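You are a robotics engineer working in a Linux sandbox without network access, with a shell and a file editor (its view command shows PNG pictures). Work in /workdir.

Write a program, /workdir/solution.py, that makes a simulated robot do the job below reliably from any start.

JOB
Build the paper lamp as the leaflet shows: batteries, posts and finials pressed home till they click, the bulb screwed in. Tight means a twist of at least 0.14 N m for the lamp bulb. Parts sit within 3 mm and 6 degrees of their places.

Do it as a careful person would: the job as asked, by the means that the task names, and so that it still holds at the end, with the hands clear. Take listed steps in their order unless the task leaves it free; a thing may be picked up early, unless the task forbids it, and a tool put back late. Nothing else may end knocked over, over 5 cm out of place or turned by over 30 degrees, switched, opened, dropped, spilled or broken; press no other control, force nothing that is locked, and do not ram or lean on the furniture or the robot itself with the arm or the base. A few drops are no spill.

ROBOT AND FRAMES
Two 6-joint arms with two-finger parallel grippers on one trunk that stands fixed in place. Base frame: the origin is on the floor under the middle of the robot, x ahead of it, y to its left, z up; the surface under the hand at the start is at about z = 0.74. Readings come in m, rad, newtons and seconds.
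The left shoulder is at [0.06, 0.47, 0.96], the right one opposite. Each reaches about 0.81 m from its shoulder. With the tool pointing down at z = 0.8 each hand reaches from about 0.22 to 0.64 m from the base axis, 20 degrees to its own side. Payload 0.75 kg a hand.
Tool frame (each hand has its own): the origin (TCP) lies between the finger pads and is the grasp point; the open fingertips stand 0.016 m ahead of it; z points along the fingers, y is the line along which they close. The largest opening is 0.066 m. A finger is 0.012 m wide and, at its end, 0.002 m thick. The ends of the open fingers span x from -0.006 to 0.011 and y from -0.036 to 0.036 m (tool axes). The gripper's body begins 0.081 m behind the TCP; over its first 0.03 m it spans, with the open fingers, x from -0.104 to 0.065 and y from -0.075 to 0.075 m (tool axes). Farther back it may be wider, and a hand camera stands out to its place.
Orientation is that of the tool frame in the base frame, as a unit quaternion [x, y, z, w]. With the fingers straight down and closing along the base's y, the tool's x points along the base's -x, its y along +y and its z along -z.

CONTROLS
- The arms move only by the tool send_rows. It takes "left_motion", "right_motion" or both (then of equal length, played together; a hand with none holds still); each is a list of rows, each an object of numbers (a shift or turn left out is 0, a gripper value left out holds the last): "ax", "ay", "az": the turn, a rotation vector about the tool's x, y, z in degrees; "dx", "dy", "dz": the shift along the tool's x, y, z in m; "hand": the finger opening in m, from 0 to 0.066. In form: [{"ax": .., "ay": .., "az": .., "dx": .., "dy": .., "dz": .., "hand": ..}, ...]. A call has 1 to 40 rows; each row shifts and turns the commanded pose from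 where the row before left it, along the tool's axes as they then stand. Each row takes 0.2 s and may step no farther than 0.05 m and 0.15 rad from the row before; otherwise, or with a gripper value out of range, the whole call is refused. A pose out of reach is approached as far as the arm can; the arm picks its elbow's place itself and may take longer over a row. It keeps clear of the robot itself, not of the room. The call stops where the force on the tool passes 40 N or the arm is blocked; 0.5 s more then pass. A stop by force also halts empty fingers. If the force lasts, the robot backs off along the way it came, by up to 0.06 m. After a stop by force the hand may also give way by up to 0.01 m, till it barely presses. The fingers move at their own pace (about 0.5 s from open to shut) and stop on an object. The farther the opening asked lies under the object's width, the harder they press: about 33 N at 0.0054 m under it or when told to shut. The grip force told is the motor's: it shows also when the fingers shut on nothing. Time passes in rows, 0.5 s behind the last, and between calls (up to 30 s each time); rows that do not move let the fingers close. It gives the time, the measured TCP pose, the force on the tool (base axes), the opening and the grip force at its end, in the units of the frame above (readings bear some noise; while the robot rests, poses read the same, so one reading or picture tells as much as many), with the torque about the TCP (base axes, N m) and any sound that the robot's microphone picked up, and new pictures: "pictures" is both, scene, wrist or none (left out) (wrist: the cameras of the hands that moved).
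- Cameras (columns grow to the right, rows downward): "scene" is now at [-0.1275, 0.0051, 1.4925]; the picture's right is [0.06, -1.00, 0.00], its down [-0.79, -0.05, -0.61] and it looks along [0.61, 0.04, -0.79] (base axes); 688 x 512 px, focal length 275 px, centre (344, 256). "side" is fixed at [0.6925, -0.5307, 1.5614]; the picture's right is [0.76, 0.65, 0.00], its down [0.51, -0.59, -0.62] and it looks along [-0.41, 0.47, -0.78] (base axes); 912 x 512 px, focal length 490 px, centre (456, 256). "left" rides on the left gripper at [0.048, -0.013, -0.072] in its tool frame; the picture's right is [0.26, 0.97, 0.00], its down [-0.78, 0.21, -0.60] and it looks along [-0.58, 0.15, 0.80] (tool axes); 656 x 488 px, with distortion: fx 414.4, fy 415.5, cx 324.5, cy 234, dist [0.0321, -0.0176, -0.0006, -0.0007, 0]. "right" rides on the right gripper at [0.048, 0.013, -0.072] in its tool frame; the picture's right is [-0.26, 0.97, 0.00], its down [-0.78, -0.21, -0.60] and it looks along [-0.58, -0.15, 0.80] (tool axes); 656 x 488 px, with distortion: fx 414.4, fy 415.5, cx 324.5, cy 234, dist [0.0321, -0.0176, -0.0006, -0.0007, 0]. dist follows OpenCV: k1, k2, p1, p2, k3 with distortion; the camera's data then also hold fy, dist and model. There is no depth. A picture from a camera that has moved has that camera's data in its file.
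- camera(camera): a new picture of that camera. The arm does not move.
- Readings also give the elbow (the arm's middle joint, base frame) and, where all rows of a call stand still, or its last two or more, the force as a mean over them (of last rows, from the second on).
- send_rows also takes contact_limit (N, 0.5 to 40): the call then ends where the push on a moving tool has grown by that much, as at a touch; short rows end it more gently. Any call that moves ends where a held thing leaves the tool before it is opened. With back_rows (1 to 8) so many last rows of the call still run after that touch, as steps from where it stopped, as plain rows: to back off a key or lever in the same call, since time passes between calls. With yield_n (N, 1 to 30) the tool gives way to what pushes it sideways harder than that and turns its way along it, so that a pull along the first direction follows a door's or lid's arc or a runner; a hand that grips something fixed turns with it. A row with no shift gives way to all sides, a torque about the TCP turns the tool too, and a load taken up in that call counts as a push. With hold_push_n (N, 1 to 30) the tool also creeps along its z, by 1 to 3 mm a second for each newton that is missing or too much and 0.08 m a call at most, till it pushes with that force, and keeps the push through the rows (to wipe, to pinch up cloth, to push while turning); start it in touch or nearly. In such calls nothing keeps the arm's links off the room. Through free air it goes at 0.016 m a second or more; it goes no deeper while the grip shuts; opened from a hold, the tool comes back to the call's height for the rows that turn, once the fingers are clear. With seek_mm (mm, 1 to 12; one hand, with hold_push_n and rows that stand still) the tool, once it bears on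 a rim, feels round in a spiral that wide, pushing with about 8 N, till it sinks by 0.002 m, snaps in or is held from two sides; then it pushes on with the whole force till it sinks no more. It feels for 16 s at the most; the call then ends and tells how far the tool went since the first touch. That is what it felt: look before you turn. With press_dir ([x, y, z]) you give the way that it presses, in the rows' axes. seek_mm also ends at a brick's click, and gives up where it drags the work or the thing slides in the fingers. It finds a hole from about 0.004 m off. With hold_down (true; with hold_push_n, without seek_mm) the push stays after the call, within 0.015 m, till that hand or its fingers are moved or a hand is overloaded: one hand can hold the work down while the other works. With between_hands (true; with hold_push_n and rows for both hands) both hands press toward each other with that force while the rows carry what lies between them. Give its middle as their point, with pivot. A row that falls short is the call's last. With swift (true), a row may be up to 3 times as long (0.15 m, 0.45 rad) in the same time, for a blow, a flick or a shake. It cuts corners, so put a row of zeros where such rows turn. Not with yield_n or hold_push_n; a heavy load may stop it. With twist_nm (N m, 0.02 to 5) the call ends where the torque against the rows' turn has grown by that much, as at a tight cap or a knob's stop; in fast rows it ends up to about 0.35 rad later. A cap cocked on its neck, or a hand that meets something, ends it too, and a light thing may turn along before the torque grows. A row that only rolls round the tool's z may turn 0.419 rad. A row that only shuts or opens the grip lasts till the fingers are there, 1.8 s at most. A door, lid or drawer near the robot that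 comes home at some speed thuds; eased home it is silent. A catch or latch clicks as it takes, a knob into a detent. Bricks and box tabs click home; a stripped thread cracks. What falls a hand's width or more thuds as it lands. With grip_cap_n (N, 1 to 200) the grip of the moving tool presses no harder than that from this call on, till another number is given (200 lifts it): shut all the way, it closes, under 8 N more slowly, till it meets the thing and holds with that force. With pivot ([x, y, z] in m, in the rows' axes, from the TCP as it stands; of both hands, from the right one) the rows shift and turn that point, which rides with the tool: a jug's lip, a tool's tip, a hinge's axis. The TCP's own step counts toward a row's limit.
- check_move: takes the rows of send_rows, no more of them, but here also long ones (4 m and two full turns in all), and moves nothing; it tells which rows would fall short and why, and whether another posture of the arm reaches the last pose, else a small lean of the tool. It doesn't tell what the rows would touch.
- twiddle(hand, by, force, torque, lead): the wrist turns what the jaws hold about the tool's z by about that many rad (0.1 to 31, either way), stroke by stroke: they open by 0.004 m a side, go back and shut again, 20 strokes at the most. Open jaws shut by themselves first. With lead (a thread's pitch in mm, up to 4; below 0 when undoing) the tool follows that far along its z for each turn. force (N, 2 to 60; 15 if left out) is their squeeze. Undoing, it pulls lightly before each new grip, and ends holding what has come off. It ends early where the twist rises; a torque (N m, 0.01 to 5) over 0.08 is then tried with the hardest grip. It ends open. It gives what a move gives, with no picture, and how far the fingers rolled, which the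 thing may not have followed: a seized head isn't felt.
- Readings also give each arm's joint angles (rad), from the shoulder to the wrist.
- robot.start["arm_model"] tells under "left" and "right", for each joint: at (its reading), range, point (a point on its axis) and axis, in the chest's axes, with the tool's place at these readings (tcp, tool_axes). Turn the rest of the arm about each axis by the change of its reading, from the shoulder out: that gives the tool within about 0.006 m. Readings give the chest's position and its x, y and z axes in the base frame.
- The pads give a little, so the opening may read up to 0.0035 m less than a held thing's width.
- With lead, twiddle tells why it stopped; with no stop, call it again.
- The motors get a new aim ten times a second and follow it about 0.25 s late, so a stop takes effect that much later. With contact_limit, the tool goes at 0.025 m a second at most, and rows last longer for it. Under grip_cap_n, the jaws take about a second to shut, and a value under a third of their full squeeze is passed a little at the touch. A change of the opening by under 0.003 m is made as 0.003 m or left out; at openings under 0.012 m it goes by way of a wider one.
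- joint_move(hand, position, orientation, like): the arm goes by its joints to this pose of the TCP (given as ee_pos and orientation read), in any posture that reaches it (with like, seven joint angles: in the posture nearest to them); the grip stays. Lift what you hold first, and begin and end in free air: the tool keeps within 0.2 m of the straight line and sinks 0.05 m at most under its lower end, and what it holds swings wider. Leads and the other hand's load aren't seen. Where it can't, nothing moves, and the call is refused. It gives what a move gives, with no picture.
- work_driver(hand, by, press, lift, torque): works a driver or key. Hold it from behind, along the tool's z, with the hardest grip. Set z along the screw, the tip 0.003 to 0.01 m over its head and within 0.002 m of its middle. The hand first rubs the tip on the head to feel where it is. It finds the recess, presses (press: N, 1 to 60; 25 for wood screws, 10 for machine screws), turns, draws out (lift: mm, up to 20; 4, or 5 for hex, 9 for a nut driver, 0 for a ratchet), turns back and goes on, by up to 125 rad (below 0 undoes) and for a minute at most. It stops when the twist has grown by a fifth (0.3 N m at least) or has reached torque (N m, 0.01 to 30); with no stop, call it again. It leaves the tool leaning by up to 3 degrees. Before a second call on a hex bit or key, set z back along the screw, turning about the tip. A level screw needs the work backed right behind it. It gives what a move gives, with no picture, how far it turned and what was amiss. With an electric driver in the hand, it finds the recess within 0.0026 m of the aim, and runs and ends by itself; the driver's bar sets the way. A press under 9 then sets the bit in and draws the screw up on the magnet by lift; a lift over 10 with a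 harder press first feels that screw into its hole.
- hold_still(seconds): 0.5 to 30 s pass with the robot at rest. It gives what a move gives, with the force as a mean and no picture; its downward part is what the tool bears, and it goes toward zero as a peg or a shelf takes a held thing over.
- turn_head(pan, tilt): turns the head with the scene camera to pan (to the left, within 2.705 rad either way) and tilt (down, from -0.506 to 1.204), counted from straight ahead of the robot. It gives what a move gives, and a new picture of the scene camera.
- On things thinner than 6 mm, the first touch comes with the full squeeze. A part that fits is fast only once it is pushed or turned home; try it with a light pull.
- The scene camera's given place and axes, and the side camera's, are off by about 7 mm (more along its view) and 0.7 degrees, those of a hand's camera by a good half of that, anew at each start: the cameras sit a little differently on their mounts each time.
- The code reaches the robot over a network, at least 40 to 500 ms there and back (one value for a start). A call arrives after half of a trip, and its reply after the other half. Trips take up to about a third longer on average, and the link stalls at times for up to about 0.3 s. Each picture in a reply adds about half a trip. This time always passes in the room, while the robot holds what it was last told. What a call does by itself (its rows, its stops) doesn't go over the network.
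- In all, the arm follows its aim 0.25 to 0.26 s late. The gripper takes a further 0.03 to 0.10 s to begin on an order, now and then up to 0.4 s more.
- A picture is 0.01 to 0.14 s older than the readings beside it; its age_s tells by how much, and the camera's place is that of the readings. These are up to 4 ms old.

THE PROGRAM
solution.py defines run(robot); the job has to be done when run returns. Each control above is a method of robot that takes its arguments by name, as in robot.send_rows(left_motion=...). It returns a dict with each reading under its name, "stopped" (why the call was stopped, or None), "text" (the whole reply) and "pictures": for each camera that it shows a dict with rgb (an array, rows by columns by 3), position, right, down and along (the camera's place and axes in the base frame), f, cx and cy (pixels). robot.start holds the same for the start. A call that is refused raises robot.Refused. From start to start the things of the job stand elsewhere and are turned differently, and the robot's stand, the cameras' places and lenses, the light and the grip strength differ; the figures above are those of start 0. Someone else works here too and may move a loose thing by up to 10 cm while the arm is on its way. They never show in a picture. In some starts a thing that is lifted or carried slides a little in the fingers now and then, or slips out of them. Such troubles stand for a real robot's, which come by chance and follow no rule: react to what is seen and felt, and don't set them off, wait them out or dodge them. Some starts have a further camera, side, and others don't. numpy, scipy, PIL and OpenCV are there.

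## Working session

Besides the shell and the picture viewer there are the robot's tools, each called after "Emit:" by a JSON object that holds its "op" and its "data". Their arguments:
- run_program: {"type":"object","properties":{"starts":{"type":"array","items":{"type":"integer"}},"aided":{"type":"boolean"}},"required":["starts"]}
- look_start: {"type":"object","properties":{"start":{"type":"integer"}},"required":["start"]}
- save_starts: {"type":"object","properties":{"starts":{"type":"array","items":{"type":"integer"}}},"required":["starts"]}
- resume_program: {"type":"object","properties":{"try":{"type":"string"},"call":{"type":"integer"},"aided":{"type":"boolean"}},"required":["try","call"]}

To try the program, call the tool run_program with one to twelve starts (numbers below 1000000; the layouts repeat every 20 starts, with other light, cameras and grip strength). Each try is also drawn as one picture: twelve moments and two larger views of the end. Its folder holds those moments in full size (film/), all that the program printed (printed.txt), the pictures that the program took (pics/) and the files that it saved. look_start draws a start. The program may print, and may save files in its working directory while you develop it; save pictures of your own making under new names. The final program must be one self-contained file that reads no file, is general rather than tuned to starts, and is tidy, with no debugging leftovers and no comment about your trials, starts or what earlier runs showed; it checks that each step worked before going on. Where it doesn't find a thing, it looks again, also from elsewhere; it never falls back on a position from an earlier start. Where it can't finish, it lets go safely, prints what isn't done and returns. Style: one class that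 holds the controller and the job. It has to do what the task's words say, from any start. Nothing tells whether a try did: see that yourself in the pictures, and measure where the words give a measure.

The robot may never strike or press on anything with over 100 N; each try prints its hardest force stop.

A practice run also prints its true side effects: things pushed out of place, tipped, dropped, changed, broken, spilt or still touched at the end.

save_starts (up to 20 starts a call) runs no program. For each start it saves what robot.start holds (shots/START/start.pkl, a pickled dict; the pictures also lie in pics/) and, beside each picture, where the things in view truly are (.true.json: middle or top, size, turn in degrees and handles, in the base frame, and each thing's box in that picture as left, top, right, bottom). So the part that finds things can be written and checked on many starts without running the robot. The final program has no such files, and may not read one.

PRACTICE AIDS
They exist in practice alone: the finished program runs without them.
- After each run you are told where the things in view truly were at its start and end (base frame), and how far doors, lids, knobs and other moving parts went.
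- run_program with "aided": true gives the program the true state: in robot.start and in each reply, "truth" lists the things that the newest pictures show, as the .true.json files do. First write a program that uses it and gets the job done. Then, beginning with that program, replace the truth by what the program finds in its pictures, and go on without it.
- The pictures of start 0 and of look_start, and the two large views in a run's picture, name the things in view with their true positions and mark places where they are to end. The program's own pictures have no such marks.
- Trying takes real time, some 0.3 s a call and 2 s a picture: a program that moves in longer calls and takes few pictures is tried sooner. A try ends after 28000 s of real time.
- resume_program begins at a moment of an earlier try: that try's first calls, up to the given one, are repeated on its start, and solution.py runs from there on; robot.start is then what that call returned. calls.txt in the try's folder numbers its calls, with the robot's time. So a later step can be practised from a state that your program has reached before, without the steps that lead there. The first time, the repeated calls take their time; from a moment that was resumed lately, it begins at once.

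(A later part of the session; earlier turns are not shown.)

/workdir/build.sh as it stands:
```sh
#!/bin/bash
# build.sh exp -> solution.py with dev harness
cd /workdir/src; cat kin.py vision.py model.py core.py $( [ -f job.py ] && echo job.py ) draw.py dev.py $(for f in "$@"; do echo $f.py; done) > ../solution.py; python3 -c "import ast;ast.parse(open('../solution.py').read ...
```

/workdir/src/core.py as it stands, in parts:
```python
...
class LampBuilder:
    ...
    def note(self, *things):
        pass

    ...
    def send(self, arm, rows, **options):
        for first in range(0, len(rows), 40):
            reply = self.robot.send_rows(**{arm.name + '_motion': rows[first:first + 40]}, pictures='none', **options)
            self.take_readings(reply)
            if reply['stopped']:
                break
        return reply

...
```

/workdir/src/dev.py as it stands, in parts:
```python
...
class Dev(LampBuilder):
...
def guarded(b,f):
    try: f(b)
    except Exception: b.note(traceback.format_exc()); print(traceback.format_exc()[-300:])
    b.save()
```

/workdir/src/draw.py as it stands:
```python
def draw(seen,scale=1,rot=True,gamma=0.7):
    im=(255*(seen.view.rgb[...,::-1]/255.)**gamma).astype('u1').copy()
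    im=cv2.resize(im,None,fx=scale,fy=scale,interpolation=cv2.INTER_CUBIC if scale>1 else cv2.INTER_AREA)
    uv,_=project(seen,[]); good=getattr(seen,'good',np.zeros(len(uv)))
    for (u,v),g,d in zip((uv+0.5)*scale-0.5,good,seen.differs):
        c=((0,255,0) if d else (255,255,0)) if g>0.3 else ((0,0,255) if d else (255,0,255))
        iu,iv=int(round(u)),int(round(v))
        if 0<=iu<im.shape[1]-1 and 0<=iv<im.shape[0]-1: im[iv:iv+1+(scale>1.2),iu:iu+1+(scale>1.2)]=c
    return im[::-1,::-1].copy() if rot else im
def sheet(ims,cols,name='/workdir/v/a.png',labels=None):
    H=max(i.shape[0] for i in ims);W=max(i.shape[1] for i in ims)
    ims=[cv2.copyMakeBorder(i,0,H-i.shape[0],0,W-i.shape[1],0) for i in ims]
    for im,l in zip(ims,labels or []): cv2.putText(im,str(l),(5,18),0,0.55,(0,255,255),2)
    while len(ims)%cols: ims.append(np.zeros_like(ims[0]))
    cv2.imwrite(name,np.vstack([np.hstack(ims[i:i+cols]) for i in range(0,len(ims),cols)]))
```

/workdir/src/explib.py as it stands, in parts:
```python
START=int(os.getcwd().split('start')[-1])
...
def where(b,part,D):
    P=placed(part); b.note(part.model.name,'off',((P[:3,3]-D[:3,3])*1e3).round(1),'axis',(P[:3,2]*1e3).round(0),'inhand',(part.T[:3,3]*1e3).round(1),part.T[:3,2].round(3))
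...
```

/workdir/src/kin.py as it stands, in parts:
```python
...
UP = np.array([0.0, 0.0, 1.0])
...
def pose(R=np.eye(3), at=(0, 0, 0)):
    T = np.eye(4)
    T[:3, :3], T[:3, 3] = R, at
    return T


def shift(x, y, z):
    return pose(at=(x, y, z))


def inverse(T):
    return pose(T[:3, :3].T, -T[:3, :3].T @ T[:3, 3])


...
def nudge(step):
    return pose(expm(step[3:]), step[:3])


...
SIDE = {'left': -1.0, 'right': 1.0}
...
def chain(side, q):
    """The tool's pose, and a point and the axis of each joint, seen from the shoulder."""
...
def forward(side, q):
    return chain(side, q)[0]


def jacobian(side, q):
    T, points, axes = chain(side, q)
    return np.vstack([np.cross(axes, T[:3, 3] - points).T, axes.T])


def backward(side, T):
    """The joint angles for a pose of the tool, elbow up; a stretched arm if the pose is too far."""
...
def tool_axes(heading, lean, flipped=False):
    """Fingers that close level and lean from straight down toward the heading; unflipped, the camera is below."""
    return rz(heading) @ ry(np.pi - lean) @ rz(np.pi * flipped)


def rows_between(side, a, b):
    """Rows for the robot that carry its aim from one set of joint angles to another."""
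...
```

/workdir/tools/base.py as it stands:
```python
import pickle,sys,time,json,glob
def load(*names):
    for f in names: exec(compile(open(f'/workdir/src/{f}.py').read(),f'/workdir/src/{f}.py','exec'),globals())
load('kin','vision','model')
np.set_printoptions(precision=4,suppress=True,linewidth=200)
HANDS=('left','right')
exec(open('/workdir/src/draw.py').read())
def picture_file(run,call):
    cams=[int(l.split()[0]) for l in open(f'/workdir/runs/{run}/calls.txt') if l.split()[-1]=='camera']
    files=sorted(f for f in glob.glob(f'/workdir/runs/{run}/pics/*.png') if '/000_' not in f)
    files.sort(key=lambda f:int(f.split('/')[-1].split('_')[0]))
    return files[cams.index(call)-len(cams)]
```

```bash
cd /workdir && cat > tools/lagtest.py <<'E'
exec(open('/workdir/tools/base.py').read())
S=[]
for f in sorted(glob.glob('runs/00[6-9]*/log.pkl')):
    L0=[l for l in pickle.load(open(f,'rb')) if 'rows' in l]
    for h in HANDS:
        L=[l for l in L0 if l['h']==h]
        if not L: continue
        s=SIDE[h]; T=forward(s,L[0]['aim0']); seq=[]
        for l in L:
            if 'hold_push_n' in l['o'] or 'commanded pose' in l['r']['text']: break
            aims=[backward(s,T)]
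            for r in l['rows']:
                d=np.array([r.get(k,0) for k in('dx','dy','dz','ax','ay','az')],float); d[3:]=np.radians(d[3:]); T=T@nudge(d); aims.append(backward(s,T))
            aims=np.array(aims); lag=aims[-1]-l['q']
            if np.abs(lag).max()>0.045: break
            d=np.zeros(6)
            for st in np.diff(aims,axis=0): d=np.where(np.abs(st)>0.0008,np.sign(st),d)
            if d.any(): seq.append((d,lag,jacobian(s,l['q']),l['q']-l['q0'],len(l['rows'])))
        S.append(seq)
A=[x for s in S for x in s]; D=np.array([x[0] for x in A]); Lg=np.array([x[1] for x in A]); DQ=np.array([x[3] for x in A])
P=np.array([np.median(Lg[(D[:,j]>0)&(DQ[:,j]>0.002),j]) for j in range(6)]); M=np.array([np.median(Lg[(D[:,j]<0)&(DQ[:,j]<-0.002),j]) for j in range(6)]); print(len(A),P*1e3,M*1e3)
for g in (0,0.3,0.5,0.7,1):
  for c in (0,0.5,1):
    E=[];EB=[]
    for seq in S:
        p,m=P.copy(),M.copy(); last=np.zeros(6)
        for d,lag,J,dq,n in seq:
            pred=np.where(d>0,p,np.where(d<0,m,last)); e=lag-pred; last=lag
            x=J[:3]@e; t=J[:3,0]/np.linalg.norm(J[:3,0]); x=np.array([x@np.cross(t,UP),x@t,x[2],np.linalg.norm(J[3:]@e)])
            (E if n<=4 else EB).append(x)
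            p+=g*e*np.where(d>0,1,c)*(d!=0); m+=g*e*np.where(d<0,1,c)*(d!=0)
    print(g,c,len(E),'small',(np.sqrt(np.mean(np.square(E),0))*1e3).round(2),(np.median(np.abs(E),0)*1e3).round(2),'big',(np.sqrt(np.mean(np.square(EB),0))*1e3).round(2))
E
python3 tools/lagtest.py
```

```text
613 [ 2.873  11.3721  4.9179  2.0646  2.1623  3.4517] [ -1.4757 -19.2966  -8.6437  -2.8146  -6.7907  -2.698 ]
0 0 280 small [ 1.27  1.62  5.04 11.02] [0.52 0.76 2.11 8.27] big [ 1.63  1.11  3.26 11.45]
0 0.5 280 small [ 1.27  1.62  5.04 11.02] [0.52 0.76 2.11 8.27] big [ 1.63  1.11  3.26 11.45]
0 1 280 small [ 1.27  1.62  5.04 11.02] [0.52 0.76 2.11 8.27] big [ 1.63  1.11  3.26 11.45]
0.3 0 280 small [1.21 1.47 3.91 9.36] [0.54 0.71 1.42 6.96] big [ 1.73  1.44  3.26 12.11]
0.3 0.5 280 small [1.17 1.41 3.86 9.04] [0.55 0.66 1.77 6.96] big [ 1.72  1.43  3.23 12.01]
0.3 1 280 small [1.15 1.33 4.06 9.06] [0.5  0.65 2.42 7.18] big [ 1.71  1.44  3.23 12.03]
0.5 0 280 small [1.22 1.44 3.94 9.62] [0.53 0.65 1.5  6.98] big [ 1.82  1.64  3.61 13.12]
0.5 0.5 280 small [1.14 1.34 3.79 8.98] [0.51 0.57 1.69 6.76] big [ 1.78  1.63  3.53 12.95]
0.5 1 280 small [1.08 1.22 3.89 8.73] [0.48 0.57 2.26 6.45] big [ 1.75  1.63  3.46 12.86]
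0.7 0 280 small [ 1.28  1.47  4.1  10.18] [0.55 0.67 1.62 7.32] big [ 1.92  1.86  4.07 14.39]
0.7 0.5 280 small [1.16 1.33 3.84 9.24] [0.47 0.59 1.69 6.83] big [ 1.86  1.83  3.94 14.11]
0.7 1 280 small [1.06 1.15 3.74 8.58] [0.5  0.57 1.88 6.26] big [ 1.81  1.82  3.79 13.83]
1 0 280 small [ 1.47  1.61  4.66 11.76] [0.58 0.69 1.79 8.16] big [ 2.14  2.22  4.95 16.97]
1 0.5 280 small [ 1.3   1.41  4.18 10.38] [0.48 0.59 1.67 7.27] big [ 2.05  2.16  4.8  16.45]
1 1 280 small [1.09 1.15 3.69 8.84] [0.49 0.55 1.55 6.66] big [ 1.93  2.13  4.54 15.67]
```

```bash
cd /workdir && ls runs/002_start1 && cat > src/exp7.py <<'E'
def raw(b,arm,q,rest=0,tag='',rows=None):
    r=rows_between(arm.side,arm.cmd,q) if rows is None else rows
    b.send(arm,r+[{}]*rest); arm.cmd=q if not b.reply['stopped'] else arm.joints.copy()
    e=forward(arm.side,q)[:3,3]-forward(arm.side,arm.joints)[:3,3]
    b.note(tag,' '.join(f'{x:4.0f}' for x in (q-arm.joints)*1e3),'|',(e*1e3).round(1),b.reply[arm.name+'_force'],b.reply[arm.name+'_wrist_torque'],(forward(arm.side,arm.joints)[:3,3]*1e3).round(1))
def exp(b):
    arm=b.right; s=arm.side; arm.cmd=arm.joints.copy(); sh=inverse(arm.shoulder)
    T=pose(tool_axes(0.6,0.7),(0.55,-0.085,0.95)) if START==0 else pose(tool_axes(0.2,0.9),(0.62,-0.30,0.95))
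    Q=lambda T:backward(s,sh@T)
    raw(b,arm,Q(T),0,'go',rows_between(s,arm.cmd,Q(T))+[{'hand':0.0}])
    T=shift(0,0,-0.05)@T; raw(b,arm,Q(T),0,'down')
    if START==0:
        for i in range(6): raw(b,arm,Q(T),0,'zero')
        for rest in (0,3):
            for v,n in (((0,0,-0.002),7),((0.002,0.0013,0),5),((-0.0006,0.001,0),5),((0.0006,-0.001,0),5)):
                for i in range(n): T=shift(*v)@T; raw(b,arm,Q(T),rest,f'step {rest} {v}')
        for j in range(6):
            for d in (0.02,0.005,0.005,-0.04,-0.005,-0.005): raw(b,arm,arm.cmd+d*np.eye(6)[j],2,f'joint {j} {d}')
    else:
        T=shift(0,0,-0.12)@T; raw(b,arm,Q(T),2,'down')
        for i in range(9): T=shift(0,0,-0.006)@T; raw(b,arm,Q(T),3,'press')
        q=arm.cmd.copy()
        for j,d in enumerate((0.02,0.03,0.03,0.05,0.05)):
            for k in (1,-1,0): raw(b,arm,q+k*d*np.eye(6)[j],3,f'joint {j} {k*d}')
        for i in range(6): T=shift(0,0,0.01)@T; raw(b,arm,Q(T),3,'lift')
def run(robot): guarded(Dev(robot),exp)
E
./build.sh explib exp7
```

```text
pics
```

Emit:
{"op": "run_program", "data": {"starts": [0,2]}}

```text
start 0: the program ran to its end; ended at 125 s after 88 calls; force stops 0; side effects: none; picture: runs/010_start0/film.png
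truly, at the start (base frame, m): paper panel middle [0.33, -0.148, 0.816], turned 0.0 degrees; paper panel middle [0.33, -0.208, 0.816], turned 0.0 degrees; paper panel middle [0.33, -0.268, 0.816], turned 0.0 degrees; paper panel middle [0.33, -0.328, 0.816], turned 0.0 degrees; top frame middle [0.49, 0.22, 0.767], turned -90.0 degrees; lamp roof middle [0.5, -0.19, 0.771], turned -90.0 degrees; lamp battery middle [0.3, 0.079, 0.756], turned -19.0 degrees; lamp battery middle [0.344, -0.008, 0.756], turned -82.0 degrees; lamp bulb middle [0.352, -0.09, 0.765], turned 142.0 degrees; corner post middle [0.335, 0.15, 0.837], turned -90.0 degrees; brass finial middle [0.443, -0.284, 0.759], turned 18.0 degrees; corner post middle [0.335, 0.215, 0.837], turned -90.0 degrees; brass finial middle [0.578, -0.193, 0.759], turned 75.0 degrees; corner post middle [0.335, 0.28, 0.837], turned -90.0 degrees; brass finial middle [0.411, -0.154, 0.759], turned -73.0 degrees; corner post middle [0.335, 0.345, 0.837], turned -90.0 degrees
truly, at the end (base frame, m): paper panel middle [0.33, -0.148, 0.816], turned 0.0 degrees; paper panel middle [0.33, -0.208, 0.816], turned 0.0 degrees; paper panel middle [0.33, -0.268, 0.816], turned 0.0 degrees; paper panel middle [0.33, -0.328, 0.816], turned 0.0 degrees; top frame middle [0.49, 0.22, 0.767], turned -90.0 degrees; lamp roof middle [0.5, -0.19, 0.771], turned -90.0 degrees; lamp battery middle [0.3, 0.079, 0.756], turned -19.0 degrees; lamp battery middle [0.344, -0.008, 0.756], turned -82.0 degrees; lamp bulb middle [0.352, -0.09, 0.765], turned 142.0 degrees; corner post middle [0.335, 0.15, 0.837], turned -90.0 degrees; brass finial middle [0.443, -0.284, 0.759], turned 18.0 degrees; corner post middle [0.335, 0.215,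 0.837], turned -90.0 degrees; brass finial middle [0.578, -0.193, 0.759], turned 75.0 degrees; corner post middle [0.335, 0.28, 0.837], turned -90.0 degrees; brass finial middle [0.411, -0.154, 0.759], turned -73.0 degrees; corner post middle [0.335, 0.345, 0.837], turned -90.0 degrees

start 2: the program ran to its end; ended at 53 s after 33 calls; force stops 3, the hardest at 40 N; side effects: none; picture: runs/010_start2/film.png
truly, at the start (base frame, m): paper panel middle [0.33, -0.148, 0.816], turned 0.0 degrees; paper panel middle [0.33, -0.208, 0.816], turned 0.0 degrees; paper panel middle [0.33, -0.268, 0.816], turned 0.0 degrees; paper panel middle [0.33, -0.328, 0.816], turned 0.0 degrees; top frame middle [0.49, 0.22, 0.767], turned -90.0 degrees; lamp roof middle [0.455, -0.208, 0.771], turned -89.0 degrees; lamp battery middle [0.362, 0.112, 0.756], turned 50.0 degrees; lamp battery middle [0.291, 0.038, 0.756], turned -90.0 degrees; lamp bulb middle [0.367, -0.064, 0.765], turned 96.0 degrees; corner post middle [0.335, 0.15, 0.837], turned -90.0 degrees; brass finial middle [0.423, -0.335, 0.759], turned -94.0 degrees; corner post middle [0.335, 0.215, 0.837], turned -90.0 degrees; brass finial middle [0.541, -0.151, 0.759], turned 51.0 degrees; corner post middle [0.335, 0.28, 0.837], turned -90.0 degrees; brass finial middle [0.531, -0.275, 0.759], turned -89.0 degrees; corner post middle [0.335, 0.345, 0.837], turned -90.0 degrees
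truly, at the end (base frame, m): paper panel middle [0.33, -0.148, 0.816], turned 0.0 degrees; paper panel middle [0.33, -0.208, 0.816], turned 0.0 degrees; paper panel middle [0.33, -0.268, 0.816], turned 0.0 degrees; paper panel middle [0.33, -0.328, 0.816], turned 0.0 degrees; top frame middle [0.49, 0.22, 0.767], turned -90.0 degrees; lamp roof middle [0.455, -0.208, 0.771], turned -89.0 degrees; lamp battery middle [0.362, 0.112, 0.756], turned 50.0 degrees; lamp battery middle [0.291, 0.038, 0.756], turned -90.0 degrees; lamp bulb middle [0.367, -0.064, 0.765], turned 96.0 degrees; corner post middle [0.335, 0.15, 0.837], turned -90.0 degrees; brass finial middle [0.423, -0.335, 0.759], turned -94.0 degrees; corner post middle [0.335, 0.215, 0.837], turned -90.0 degrees; brass finial middle [0.541, -0.151, 0.759], turned 51.0 degrees; corner post middle [0.335, 0.28, 0.837], turned -90.0 degrees; brass finial middle [0.531, -0.275, 0.759], turned -89.0 degrees; corner post middle [0.335, 0.345, 0.837], turned -90.0 degrees
```

```bash
cd /workdir && cut -d']' -f2- runs/010_start0/dev.txt | sed 's/\] \[[^]]*\] \[[^]]*\]$/]/; s/  */ /g; s/0\.00//g' | cut -c1-110; cut -d']' -f2- runs/010_start2/dev.txt | sed 's/  */ /g' | cut -c1-170
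```

```text
 go 0 4 6 -10 -14 10 | [ 1.1 -0. -3.3] [-13.3, -9.9, 0.3]
 down -0 12 11 -14 -15 12 | [-0.3 -1.5 -9.7] [2.9, 0.4, 6.5]
 zero -0 9 11 -14 -13 12 | [-0.4 -1.7 -8.1] [-1.3, -2.1, 4.9]
 zero -0 9 10 -14 -13 12 | [-0.3 -1.6 -7.8] [-2.2, -2.0, 5.4]
 zero -0 9 9 -14 -13 12 | [-0. -1.3 -7.5] [-2.5, -1.3, 4.7]
 zero -0 9 9 -14 -13 12 | [-0. -1.3 -7.2] [-2.2, -1.9, 4.6]
 zero -0 8 8 -14 -13 12 | [ 0.1 -1.3 -6.8] [-2.7, -2.3, 3.9]
 zero -0 8 9 -12 -13 12 | [ 0.1 -1.3 -6.5] [-2.0, -2.5, 3.6]
 step 0 (0, 0, -2) -0 10 10 -13 -14 13 | [-0.1 -1.6 -8.5] [0.6, -0.4, 5.0]
 step 0 (0, 0, -2) -1 8 12 -14 -13 13 | [-0.5 -2.1 -8.1] [0.7, -0.3, 6.4]
 step 0 (0, 0, -2) -0 6 14 -13 -13 13 | [-0.9 -2.3 -7.5] [0.4, -0.9, 5.8]
 step 0 (0, 0, -2) -1 9 12 -12 -13 10 | [-0.7 -2. -8.5] [1.7, 1.3, 5.5]
 step 0 (0, 0, -2) -1 7 13 -11 -11 10 | [-0.9 -2.4 -7.9] [2.1, 1.2, 6.0]
 step 0 (0, 0, -2) -1 9 12 -12 -12 11 | [-0.8 -2.1 -8.9] [1.4, 1.2, 6.2]
 step 0 (0, 0, -2) -1 7 10 -14 -11 13 | [-0.5 -2.1 -7. ] [-1.3, 0.5, 5.8]
 step 0 (2, 13, 0) -1 7 -3 -11 -5 10 | [ 1.8 -0.5 -2.5] [-13.2, -11.0, 1.7]
 step 0 (2, 13, 0) -1 11 -4 -11 -3 7 | [ 1.8 -0.7 -4.7] [-14.5, -11.5, 1.2]
 step 0 (2, 13, 0) -2 10 -4 -12 -2 10 | [ 1.9 -1.1 -4.2] [-14.5, -12.3, 1.2]
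 step 0 (2, 13, 0) -2 10 -5 -11 -2 8 | [ 2.1 -0.9 -4. ] [-14.3, -10.9, 0.9]
 step 0 (2, 13, 0) -2 9 -6 -11 -1 7 | [ 2.3 -1. -3.1] [-15.8, -11.2, 1.9]
 step 0 (-06, 1, 0) 1 8 -2 -15 -4 14 | [ 1. -0.1 -3.7] [-15.2, -12.9, 1.2]
 step 0 (-06, 1, 0) 3 8 -1 -17 -5 18 | [-0. 0.7 -4. ] [-12.2, -9.7, 1.8]
 step 0 (-06, 1, 0) 5 8 -1 -16 -4 18 | [-0.9 1.7 -4. ] [-8.9, -7.6, 1.9]
 step 0 (-06, 1, 0) 3 8 -0 -14 -4 13 | [-0.2 0.6 -4.1] [-13.2, -11.8, 0.8]
 step 0 (-06, 1, 0) 4 8 -1 -15 -4 14 | [-0.5 1.2 -4.2] [-14.0, -13.1, 0.8]
 step 0 (06, -1, 0) 2 7 1 -12 -6 9 | [-0. 0.1 -4.3] [-11.1, -9.1, 1.2]
 step 0 (06, -1, 0) -1 6 3 -11 -7 9 | [ 0.6 -1.1 -4.2] [-6.9, -5.3, 1.2]
 step 0 (06, -1, 0) -1 5 4 -11 -8 9 | [ 0.8 -1.6 -4.1] [-9.5, -6.4, 1.3]
 step 0 (06, -1, 0) -1 5 5 -12 -9 12 | [ 0.5 -1.2 -4. ] [-4.4, -1.9, 2.9]
 step 0 (06, -1, 0) -0 4 7 -14 -9 12 | [ 0.4 -1.4 -3.6] [-3.5, -1.6, 3.4]
 step 3 (0, 0, -2) -0 6 9 -15 -13 14 | [ 0.2 -1.5 -5.4] [-1.8, -1.7, 4.5]
 step 3 (0, 0, -2) 0 9 7 -16 -11 15 | [-0.1 -1.3 -7. ] [-1.2, -1.0, 4.4]
 step 3 (0, 0, -2) 0 9 8 -17 -11 16 | [-0.2 -1.5 -7.3] [-2.1, -1.7, 5.4]
 step 3 (0, 0, -2) 1 10 10 -15 -13 15 | [-0.8 -1.4 -8.4] [0.5, 0.4, 5.6]
 step 3 (0, 0, -2) 1 10 8 -17 -10 16 | [-0.7 -1.5 -8.5] [0.9, 1.5, 5.4]
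 step 3 (0, 0, -2) 1 8 10 -16 -12 15 | [-0.7 -1.4 -7.1] [-0.3, -1.0, 5.0]
 step 3 (0, 0, -2) 1 8 10 -15 -12 15 | [-0.8 -1.5 -7.5] [1.3, 0.1, 4.9]
 step 3 (2, 13, 0) 0 7 -3 -13 -4 12 | [ 1.3 -0. -2.7] [-11.1, -8.5, 2.2]
 step 3 (2, 13, 0) -0 9 -3 -12 -2 11 | [ 1.1 -0.6 -4.4] [-15.4, -10.9, 2.4]
 step 3 (2, 13, 0) 0 8 -3 -15 -1 12 | [ 1. -0.7 -3.6] [-15.5, -11.4, 1.7]
 step 3 (2, 13, 0) 2 10 -6 -16 -2 14 | [ 1. 0.4 -3.8] [-15.2, -12.2, 1.6]
 step 3 (2, 13, 0) 1 11 -7 -15 -2 14 | [ 1.3 0.6 -3.8] [-16.2, -12.3, 1.4]
 step 3 (-06, 1, 0) 4 10 -6 -18 -1 18 | [ 0.3 1.4 -3.6] [-15.4, -12.3, 1.3]
 step 3 (-06, 1, 0) 6 10 -5 -20 -3 20 | [-0.4 2.4 -3.7] [-14.4, -12.8, 1.9]
 step 3 (-06, 1, 0) 5 10 -5 -17 -3 17 | [-0.3 2.3 -3.8] [-12.1, -11.2, 1.0]
 step 3 (-06, 1, 0) 3 9 -4 -13 -3 15 | [ 0.1 1.3 -3.6] [-11.2, -11.0, 2.3]
 step 3 (-06, 1, 0) 4 9 -5 -15 -3 15 | [-0.1 1.7 -3.5] [-11.8, -10.9, 1.7]
 step 3 (06, -1, 0) 2 8 -2 -12 -5 11 | [ 0.4 0.5 -3.7] [-14.9, -12.6, 1.1]
 step 3 (06, -1, 0) -1 7 0 -9 -5 6 | [ 0.9 -0.7 -3.7] [-9.3, -7.3, 2.8]
 step 3 (06, -1, 0) -1 6 2 -13 -6 9 | [ 1.2 -1.4 -3.5] [-6.7, -5.6, 1.8]
 step 3 (06, -1, 0) -2 5 3 -10 -8 6 | [ 1.4 -1.9 -3.4] [-6.2, -4.1, 2.6]
 step 3 (06, -1, 0) -2 4 4 -12 -8 9 | [ 1.2 -1.7 -3.1] [-1.4, -0.7, 3.3]
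 joint 0 0.02 2 4 3 -7 -8 4 | [-0.8 0.8 -2.9] [3.6, 3.2, 2.6]
 joint 0 5 3 4 3 2 -8 -5 | [-1.2 1.7 -2.7] [-2.0, -2.4, 3.3]
 joint 0 5 2 3 3 6 -8 -5 | [-1.4 1.6 -2.4] [-6.7, -6.9, 2.1]
 joint 0 -0.04 -0 2 3 -3 -3 2 | [-0.2 -0.8 -2.4] [1.4, 2.6, 3.2]
 joint 0 -5 -1 2 1 2 -3 0 | [ 0.2 -0.3 -1.5] [-0.1, -0.1, 1.0]
 joint 0 -5 -1 2 0 -3 -3 7 | [ 0.7 -0.6 -0.9] [0.3, 1.3, 0.8]
 joint 1 0.02 -1 12 0 -5 -3 7 | [ 0. -1.4 -7.5] [-4.9, -3.8, 3.3]
 joint 1 5 -1 13 -0 -3 -3 4 | [-0.1 -1.2 -8.1] [-0.6, -1.2, 5.8]
 joint 1 5 -1 13 -1 6 0 -12 | [-0.7 -0.9 -7.7] [-0.9, -0.9, 4.5]
 joint 1 -0.04 -1 -27 -1 -8 -4 7 | [ 3.6 1.1 18.9] [9.3, 6.8, -5.9]
 joint 1 -5 -1 -32 -1 -8 -5 7 | [ 3.9 1.4 21.7] [17.5, 14.5, -4.3]
 joint 1 -5 -1 -36 -2 -8 -5 7 | [ 4.4 1.7 24.7] [5.0, 3.5, -7.6]
 joint 2 0.02 -1 -33 2 -14 -5 11 | [ 3.6 0.8 21.2] [16.4, 15.1, -4.3]
 joint 2 5 -1 -33 4 -14 -5 11 | [ 3.2 0.6 20.1] [15.8, 13.6, -5.4]
 joint 2 5 -0 -31 2 -12 -5 11 | [ 3.3 1. 19.9] [17.2, 13.0, -4.1]
 joint 2 -0.04 0 -31 -10 -12 -4 11 | [ 5.3 3. 24.9] [-0.4, 1.3, -5.7]
 joint 2 -5 1 -29 -0 -12 -8 13 | [ 3.2 1.8 20.1] [-3.7, -1.9, -6.5]
 joint 2 -5 0 -29 -3 -12 -7 13 | [ 3.6 2. 21. ] [0.9, 1.0, -4.1]
 joint 3 0.02 1 -28 -1 -6 -8 6 | [ 2.9 2.2 19.9] [-2.8, -2.4, -6.2]
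 joint 3 5 1 -28 1 -6 -10 7 | [ 2.6 2. 19. ] [4.9, 4.7, -3.7]
 joint 3 5 1 -27 1 -8 -8 7 | [ 2.5 1.8 18.4] [6.2, 5.8, -3.5]
 joint 3 -0.04 1 -26 1 -3 -8 2 | [ 2.1 2.1 17.6] [5.0, 3.9, -3.3]
 joint 3 -5 0 -26 1 -8 -8 2 | [ 2.5 1.3 17.2] [4.9, 4.4, -4.2]
 joint 3 -5 0 -25 2 -18 -8 16 | [ 2.9 0.6 16.9] [10.1, 7.9, -3.6]
 joint 4 0.02 1 -24 2 -7 -4 4 | [ 1.7 1. 15.5] [0.7, -0.6, -5.3]
 joint 4 5 0 -24 2 1 -6 -1 | [ 1.6 1.6 15.4] [2.5, 1.5, -4.6]
 joint 4 5 -0 -23 2 -2 -3 -1 | [ 1.4 0.8 14.5] [3.1, 3.2, -4.2]
 joint 4 -0.04 -1 -23 3 -7 -12 7 | [ 2.6 1. 15.5] [4.7, 2.7, -2.8]
 joint 4 -5 -0 -22 3 -11 -7 6 | [ 2.1 0.5 14.5] [10.1, 9.6, -1.1]
 joint 4 -5 -0 -22 2 -7 -8 6 | [ 2.1 0.8 14.7] [9.2, 7.4, -0.8]
 joint 5 0.02 -0 -22 2 -7 -8 8 | [ 2.1 0.8 14.5] [8.2, 4.7, -2.3]
 joint 5 5 -0 -21 2 -9 -7 13 | [ 2.1 0.8 14.2] [11.1, 9.7, -2.1]
 joint 5 5 0 -21 2 -9 -8 11 | [ 2.1 0.9 14.1] [12.7, 10.5, -2.6]
 joint 5 -0.04 0 -19 -1 -2 -4 -3 | [ 1.6 1.2 13.3] [7.8, 6.0, -3.2]
 joint 5 -5 0 -19 -1 -2 -4 -8 | [ 1.6 1.3 13.1] [6.9, 5.8, -2.5]
 joint 5 -5 -0 -19 -0 -7 -7 3 | [ 2.3 1. 13.6] [-3.6, -3.7, -4.3]
 cpu 0.8707 real 132.5 MB 95
 go 3 7 9 -59 -2 54 | [-1.4 -1. -6.5] [1.4, 3.0, 6.0] [-0.18, 0.29, -0.15] [561.3 171.1 -3.5]
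 down 3 11 7 -122 6 109 | [-1.5 -1.2 -8.1] [0.0, 2.5, 2.5] [-0.18, 0.09, -0.19] [561.4 171.3 -51.9]
 down 2 13 2 14 7 -25 | [-2.2 -1.1 -7.3] [4.2, 0.8, 5.7] [0.05, 0.38, 0.04] [ 562.1 171.2 -172.7]
 press 1 11 -2 10 9 -17 | [-0.3 -0.6 -4.6] [-3.6, -2.1, 6.7] [0.02, 0.37, 0.0] [ 560.2 170.7 -181.4]
 press 0 10 -5 3 9 -14 | [ 1. -0.5 -3.1] [-8.3, -2.5, 8.0] [0.02, 0.36, 0.0] [ 558.9 170.6 -188.9]
 press -2 10 -8 -2 7 -10 | [ 2.1 -0.7 -2.1] [-11.2, -3.5, 8.7] [0.01, 0.37, 0.03] [ 557.8 170.8 -195.9]
 press -2 18 -8 -2 6 -9 | [ 0.5 -1.6 -7. ] [-14.3, -5.1, 12.8] [-0.02, 0.45, 0.0] [ 559.4 171.7 -197. ]
 press -3 29 -9 -3 6 -9 | [ -1.1 -2.2 -13. ] [-18.3, -6.4, 16.2] [-0.01, 0.5, 0.02] [ 561. 172.3 -197. ]
 press -3 38 -9 -3 3 -7 | [ -3.4 -3. -18.8] [-21.8, -5.7, 22.3] [-0.06, 0.55, 0.01] [ 563.3 173.1 -197.2]
 REPLY right stopped in row 3 (right hand): the force on the tool passed its limit at 40 N (the readings are from after the stop); the commanded pose is now the measured 
 press -8 48 -10 -0 -3 -11 | [ -4.8 -6.4 -25.1] [3.5, 1.1, -1.0] [-0.02, 0.09, 0.11] [ 564.7 176.5 -196.9]
 REPLY right stopped in row 4 (right hand): the force on the tool passed its limit at 40 N (the readings are from after the stop); the commanded pose is now the measured 
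 press -3 55 -5 3 -1 -2 | [ -8.8 -5. -31. ] [5.9, 2.8, 0.6] [-0.06, 0.39, 0.03] [ 568.7 175.1 -197. ]
 REPLY right stopped in row 3 (right hand): the force on the tool passed its limit at 40 N (the readings are from after the stop); the commanded pose is now the measured 
 press -3 67 -10 -0 -2 -4 | [ -9.9 -5.3 -36.8] [-0.1, 0.7, 0.3] [-0.08, 0.26, 0.06] [ 569.8 175.4 -197.2]
 REPLY right None stops so far: 3, the hardest at 40 N
 joint 0 0.02 12 2 -1 -12 2 9 | [-2.1 7.8 -0.4] [4.5, -1.8, -1.9] [-0.09, -0.11, 0.01] [ 568.3 179. -196.8]
 REPLY right None stops so far: 3, the hardest at 40 N
 joint 0 -0.02 -4 1 0 -5 2 6 | [ 0.6 -1.8 -0.2] [-2.0, 0.3, 1.1] [0.06, 0.07, -0.06] [ 572.6 165.8 -197. ]
 REPLY right None stops so far: 3, the hardest at 40 N
 joint 0 0.0 13 2 1 -10 5 9 | [-2.2 7.8 -0.3] [-1.2, -4.8, -0.2] [-0.03, -0.37, -0.07] [ 572. 167.6 -196.9]
 REPLY right None stops so far: 3, the hardest at 40 N
 joint 1 0.03 5 30 0 -12 -2 9 | [ -7. 1.5 -18. ] [-4.5, -2.2, 12.5] [-0.13, 0.43, 0.09] [ 571. 171.9 -197. ]
 REPLY right None stops so far: 3, the hardest at 40 N
 joint 1 -0.03 4 -20 0 -3 9 6 | [ 3.6 3.6 13.4] [8.9, 1.6, -11.7] [0.01, -0.34, -0.05] [ 571.5 173.6 -192.6]
 REPLY right None stops so far: 3, the hardest at 40 N
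 joint 1 0.0 4 11 -3 0 4 2 | [-1.4 1.6 -5.3] [4.9, 0.8, 0.0] [0.0, -0.18, -0.04] [ 571.2 173.8 -191.9]
 REPLY right None stops so far: 3, the hardest at 40 N
 joint 2 0.03 5 12 8 13 -2 -10 | [ -6. 0.1 -10.2] [11.0, 2.9, -1.3] [0.0, -0.24, 0.03] [ 565.5 171.7 -196.9]
 REPLY right None stops so far: 3, the hardest at 40 N
 joint 2 -0.03 5 10 -8 6 9 -7 | [ 1.1 2.6 -2. ] [-10.4, -3.8, 1.4] [-0.01, -0.32, -0.03] [ 578.7 176.3 -185. ]
 REPLY right None stops so far: 3, the hardest at 40 N
 joint 2 0.0 4 11 8 0 9 -3 | [-4.6 0.7 -8.2] [2.7, 1.8, 3.2] [0.03, 0.05, -0.07] [ 574.4 174.7 -189. ]
 REPLY right None stops so far: 3, the hardest at 40 N
 joint 3 0.05 4 10 8 -2 9 0 | [-4.4 0.8 -7.5] [4.7, 0.2, 2.1] [-0.03, 0.15, 0.07] [ 574.4 171.2 -190.3]
 REPLY right None stops so far: 3, the hardest at 40 N
 joint 3 -0.05 3 11 5 -8 5 0 | [-3.8 1. -7.3] [6.6, 0.9, 2.7] [-0.01, 0.39, 0.01] [ 573.2 177.8 -189.4]
 REPLY right None stops so far: 3, the hardest at 40 N
 joint 3 0.0 2 10 4 -7 5 11 | [-3.3 0.6 -6.8] [1.7, -0.4, 0.9] [-0.01, -0.34, -0.05] [ 573.1 174.8 -190.4]
 REPLY right None stops so far: 3, the hardest at 40 N
 joint 4 0.05 2 10 4 -5 10 9 | [-2.3 0.4 -5.5] [3.1, -0.2, 2.8] [-0.08, 0.37, 0.1] [ 577.8 174.1 -183.6]
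 REPLY right None stops so far: 3, the hardest at 40 N
 joint 4 -0.05 2 10 4 -12 -6 13 | [-4.4 0.6 -8.2] [-2.6, -1.8, 3.5] [-0.04, -0.43, -0.02] [ 568.1 175.6 -196.8]
 REPLY right None stops so far: 3, the hardest at 40 N
 joint 4 0.0 2 9 4 9 9 -8 | [-2.5 -0.9 -5.9] [2.2, 1.4, 1.7] [-0.04, 0.35, 0.04] [ 572.3 176.3 -191.3]
 REPLY right None stops so far: 3, the hardest at 40 N
 lift -1 42 5 16 -6 -17 | [-10.4 -5.1 -27.3] [-7.9, -2.2, 15.6] [0.05, 0.12, 0.0] [ 570.3 175.2 -196.7]
 REPLY right None stops so far: 3, the hardest at 40 N
 lift -1 16 15 29 -15 -24 | [-10. -4.9 -17.3] [14.2, 4.8, -0.5] [0.06, -0.53, -0.03] [ 569.9 175. -196.7]
 REPLY right None stops so far: 3, the hardest at 40 N
 lift -1 3 12 24 -11 -25 | [-5.6 -3.2 -7.3] [15.0, 4.5, -4.2] [-0.02, -0.48, 0.01] [ 565.5 173.3 -196.7]
 REPLY right None stops so far: 3, the hardest at 40 N
 lift 0 -15 12 28 -7 -28 | [-2.4 -1.8 3.2] [13.4, 4.9, -6.8] [0.01, -0.36, -0.03] [ 562.3 171.9 -197.2]
 REPLY right None stops so far: 3, the hardest at 40 N
 lift 1 -27 6 29 1 -32 | [ 2.5 0.1 13.1] [12.3, 3.8, -12.2] [-0.03, -0.33, -0.04] [ 557.4 170. -197.1]
 REPLY right None stops so far: 3, the hardest at 40 N
 lift 1 -30 5 35 -5 -39 | [ 2.7 0.4 14.7] [13.3, 3.8, -12.4] [-0.04, -0.33, -0.03] [ 557.2 169.7 -188.7]
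 cpu 0.6052 real 54.55 MB 95
```

```bash
cd /workdir && cat > tools/stiff.py <<'E'
exec(open('tools/base.py').read())
for run in ['010_start0','009_start0','009_start1','009_start5','009_start2','009_start8']:
    L=[l for l in pickle.load(open(f'runs/{run}/log.pkl','rb')) if 'rows' in l]
    for h in HANDS:
        s=SIDE[h]; T=None; X=[];Y=[];Q=[]
        for l in L:
            if l['h']!=h: continue
            if T is None: T=forward(s,l['aim0'])
            if 'hold_push_n' in l['o'] or 'commanded pose' in l['r']['text']: break
            for r in l['rows']:
                d=np.array([r.get(k,0) for k in('dx','dy','dz','ax','ay','az')],float); d[3:]=np.radians(d[3:]); T=T@nudge(d)
            _,P,A=chain(s,l['q']); F=np.array(l['r'][h+'_force']); M=np.array(l['r'][h+'_wrist_torque'])
            tau=-(np.cross(A,P[3]-P)@F+A@M); X.append(backward(s,T)-l['q']); Y.append(tau)
        if len(X)<10: continue
        X=np.array(X);Y=np.array(Y)
        k=[np.polyfit(X[:,j],Y[:,j],1) for j in range(6)]; k2=[np.polyfit(Y[:,j],X[:,j],1) for j in range(6)]
        print(run,h[0],len(X),'K',np.array([a[0] for a in k]).round(0),'Kinv',np.array([1/a[0] for a in k2]).round(0),'cc',np.array([np.corrcoef(X[:,j],Y[:,j])[0,1] for j in range(6)]).round(2),'fric',np.percentile(np.abs(Y-np.median(Y,0)*0),85,axis=0).round(2))
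E
python3 tools/stiff.py
```

```text
010_start0 r 88 K [ 84. 145. 145.   1.  58.  -0.] Kinv [ 636.  149.  266.  167.  115. -193.] cc [ 0.36  0.99  0.74  0.07  0.71 -0.05] fric [0.55 2.75 1.58 0.08 0.42 0.07]
009_start0 l 27 K [ 29. 149. 130.   8.  26.   0.] Kinv [ 248.  173.  225.   40.   87. 5342.] cc [0.34 0.93 0.76 0.45 0.55 0.  ] fric [0.3  2.7  1.96 0.12 0.39 0.08]
009_start0 r 25 K [ 30. 141. 144. -13.  24.  13.] Kinv [287. 151. 217. -53. 315.  15.] cc [ 0.32  0.96  0.81 -0.5   0.28  0.93] fric [0.49 4.03 1.63 0.15 0.42 0.1 ]
009_start1 l 16 K [ 27. 158. 144.  -2.  37.   3.] Kinv [192. 201. 266. -87.  91.   7.] cc [ 0.38  0.89  0.74 -0.15  0.64  0.6 ] fric [0.57 2.62 1.98 0.13 0.4  0.05]
009_start1 r 24 K [ 32. 119. 158.  10.  33.   3.] Kinv [349. 143. 219.  64.  66.  39.] cc [0.3  0.91 0.85 0.39 0.71 0.29] fric [0.63 3.42 1.76 0.12 0.34 0.07]
009_start5 l 29 K [ 35. 127.  87.   6.  18.  -1.] Kinv [254. 179. 365.  33. 107. -35.] cc [ 0.37  0.84  0.49  0.44  0.41 -0.18] fric [0.52 3.68 1.93 0.12 0.35 0.06]
009_start5 r 16 K [ 45. 121. 149.  12.  38.  -0.] Kinv [ 164.  165.  483.   28.   85. -141.] cc [ 0.52  0.86  0.56  0.67  0.67 -0.05] fric [0.49 2.51 1.96 0.15 0.36 0.07]
009_start2 l 19 K [ 29. 131. 173.  -4.  14.   4.] Kinv [281. 159. 306. -49. 171.  10.] cc [ 0.32  0.91  0.75 -0.27  0.29  0.59] fric [0.51 3.36 2.4  0.12 0.31 0.08]
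009_start2 r 16 K [ 12. 119.  68.   8.  26.   1.] Kinv [251. 135. 133.  54.  40.  30.] cc [0.22 0.94 0.71 0.39 0.81 0.17] fric [0.4  2.42 1.98 0.13 0.33 0.06]
009_start8 l 12 K [ 66. 124. 160.   9.  25.  -2.] Kinv [252. 137. 209.  16.  59. -40.] cc [ 0.51  0.95  0.87  0.75  0.64 -0.23] fric [0.55 3.23 2.43 0.14 0.3  0.09]
009_start8 r 17 K [ 42. 130. 208.   3.  43.   0.] Kinv [242. 151. 273.  36.  55. 219.] cc [0.42 0.93 0.87 0.31 0.89 0.03] fric [0.39 2.77 2.31 0.14 0.35 0.07]
```

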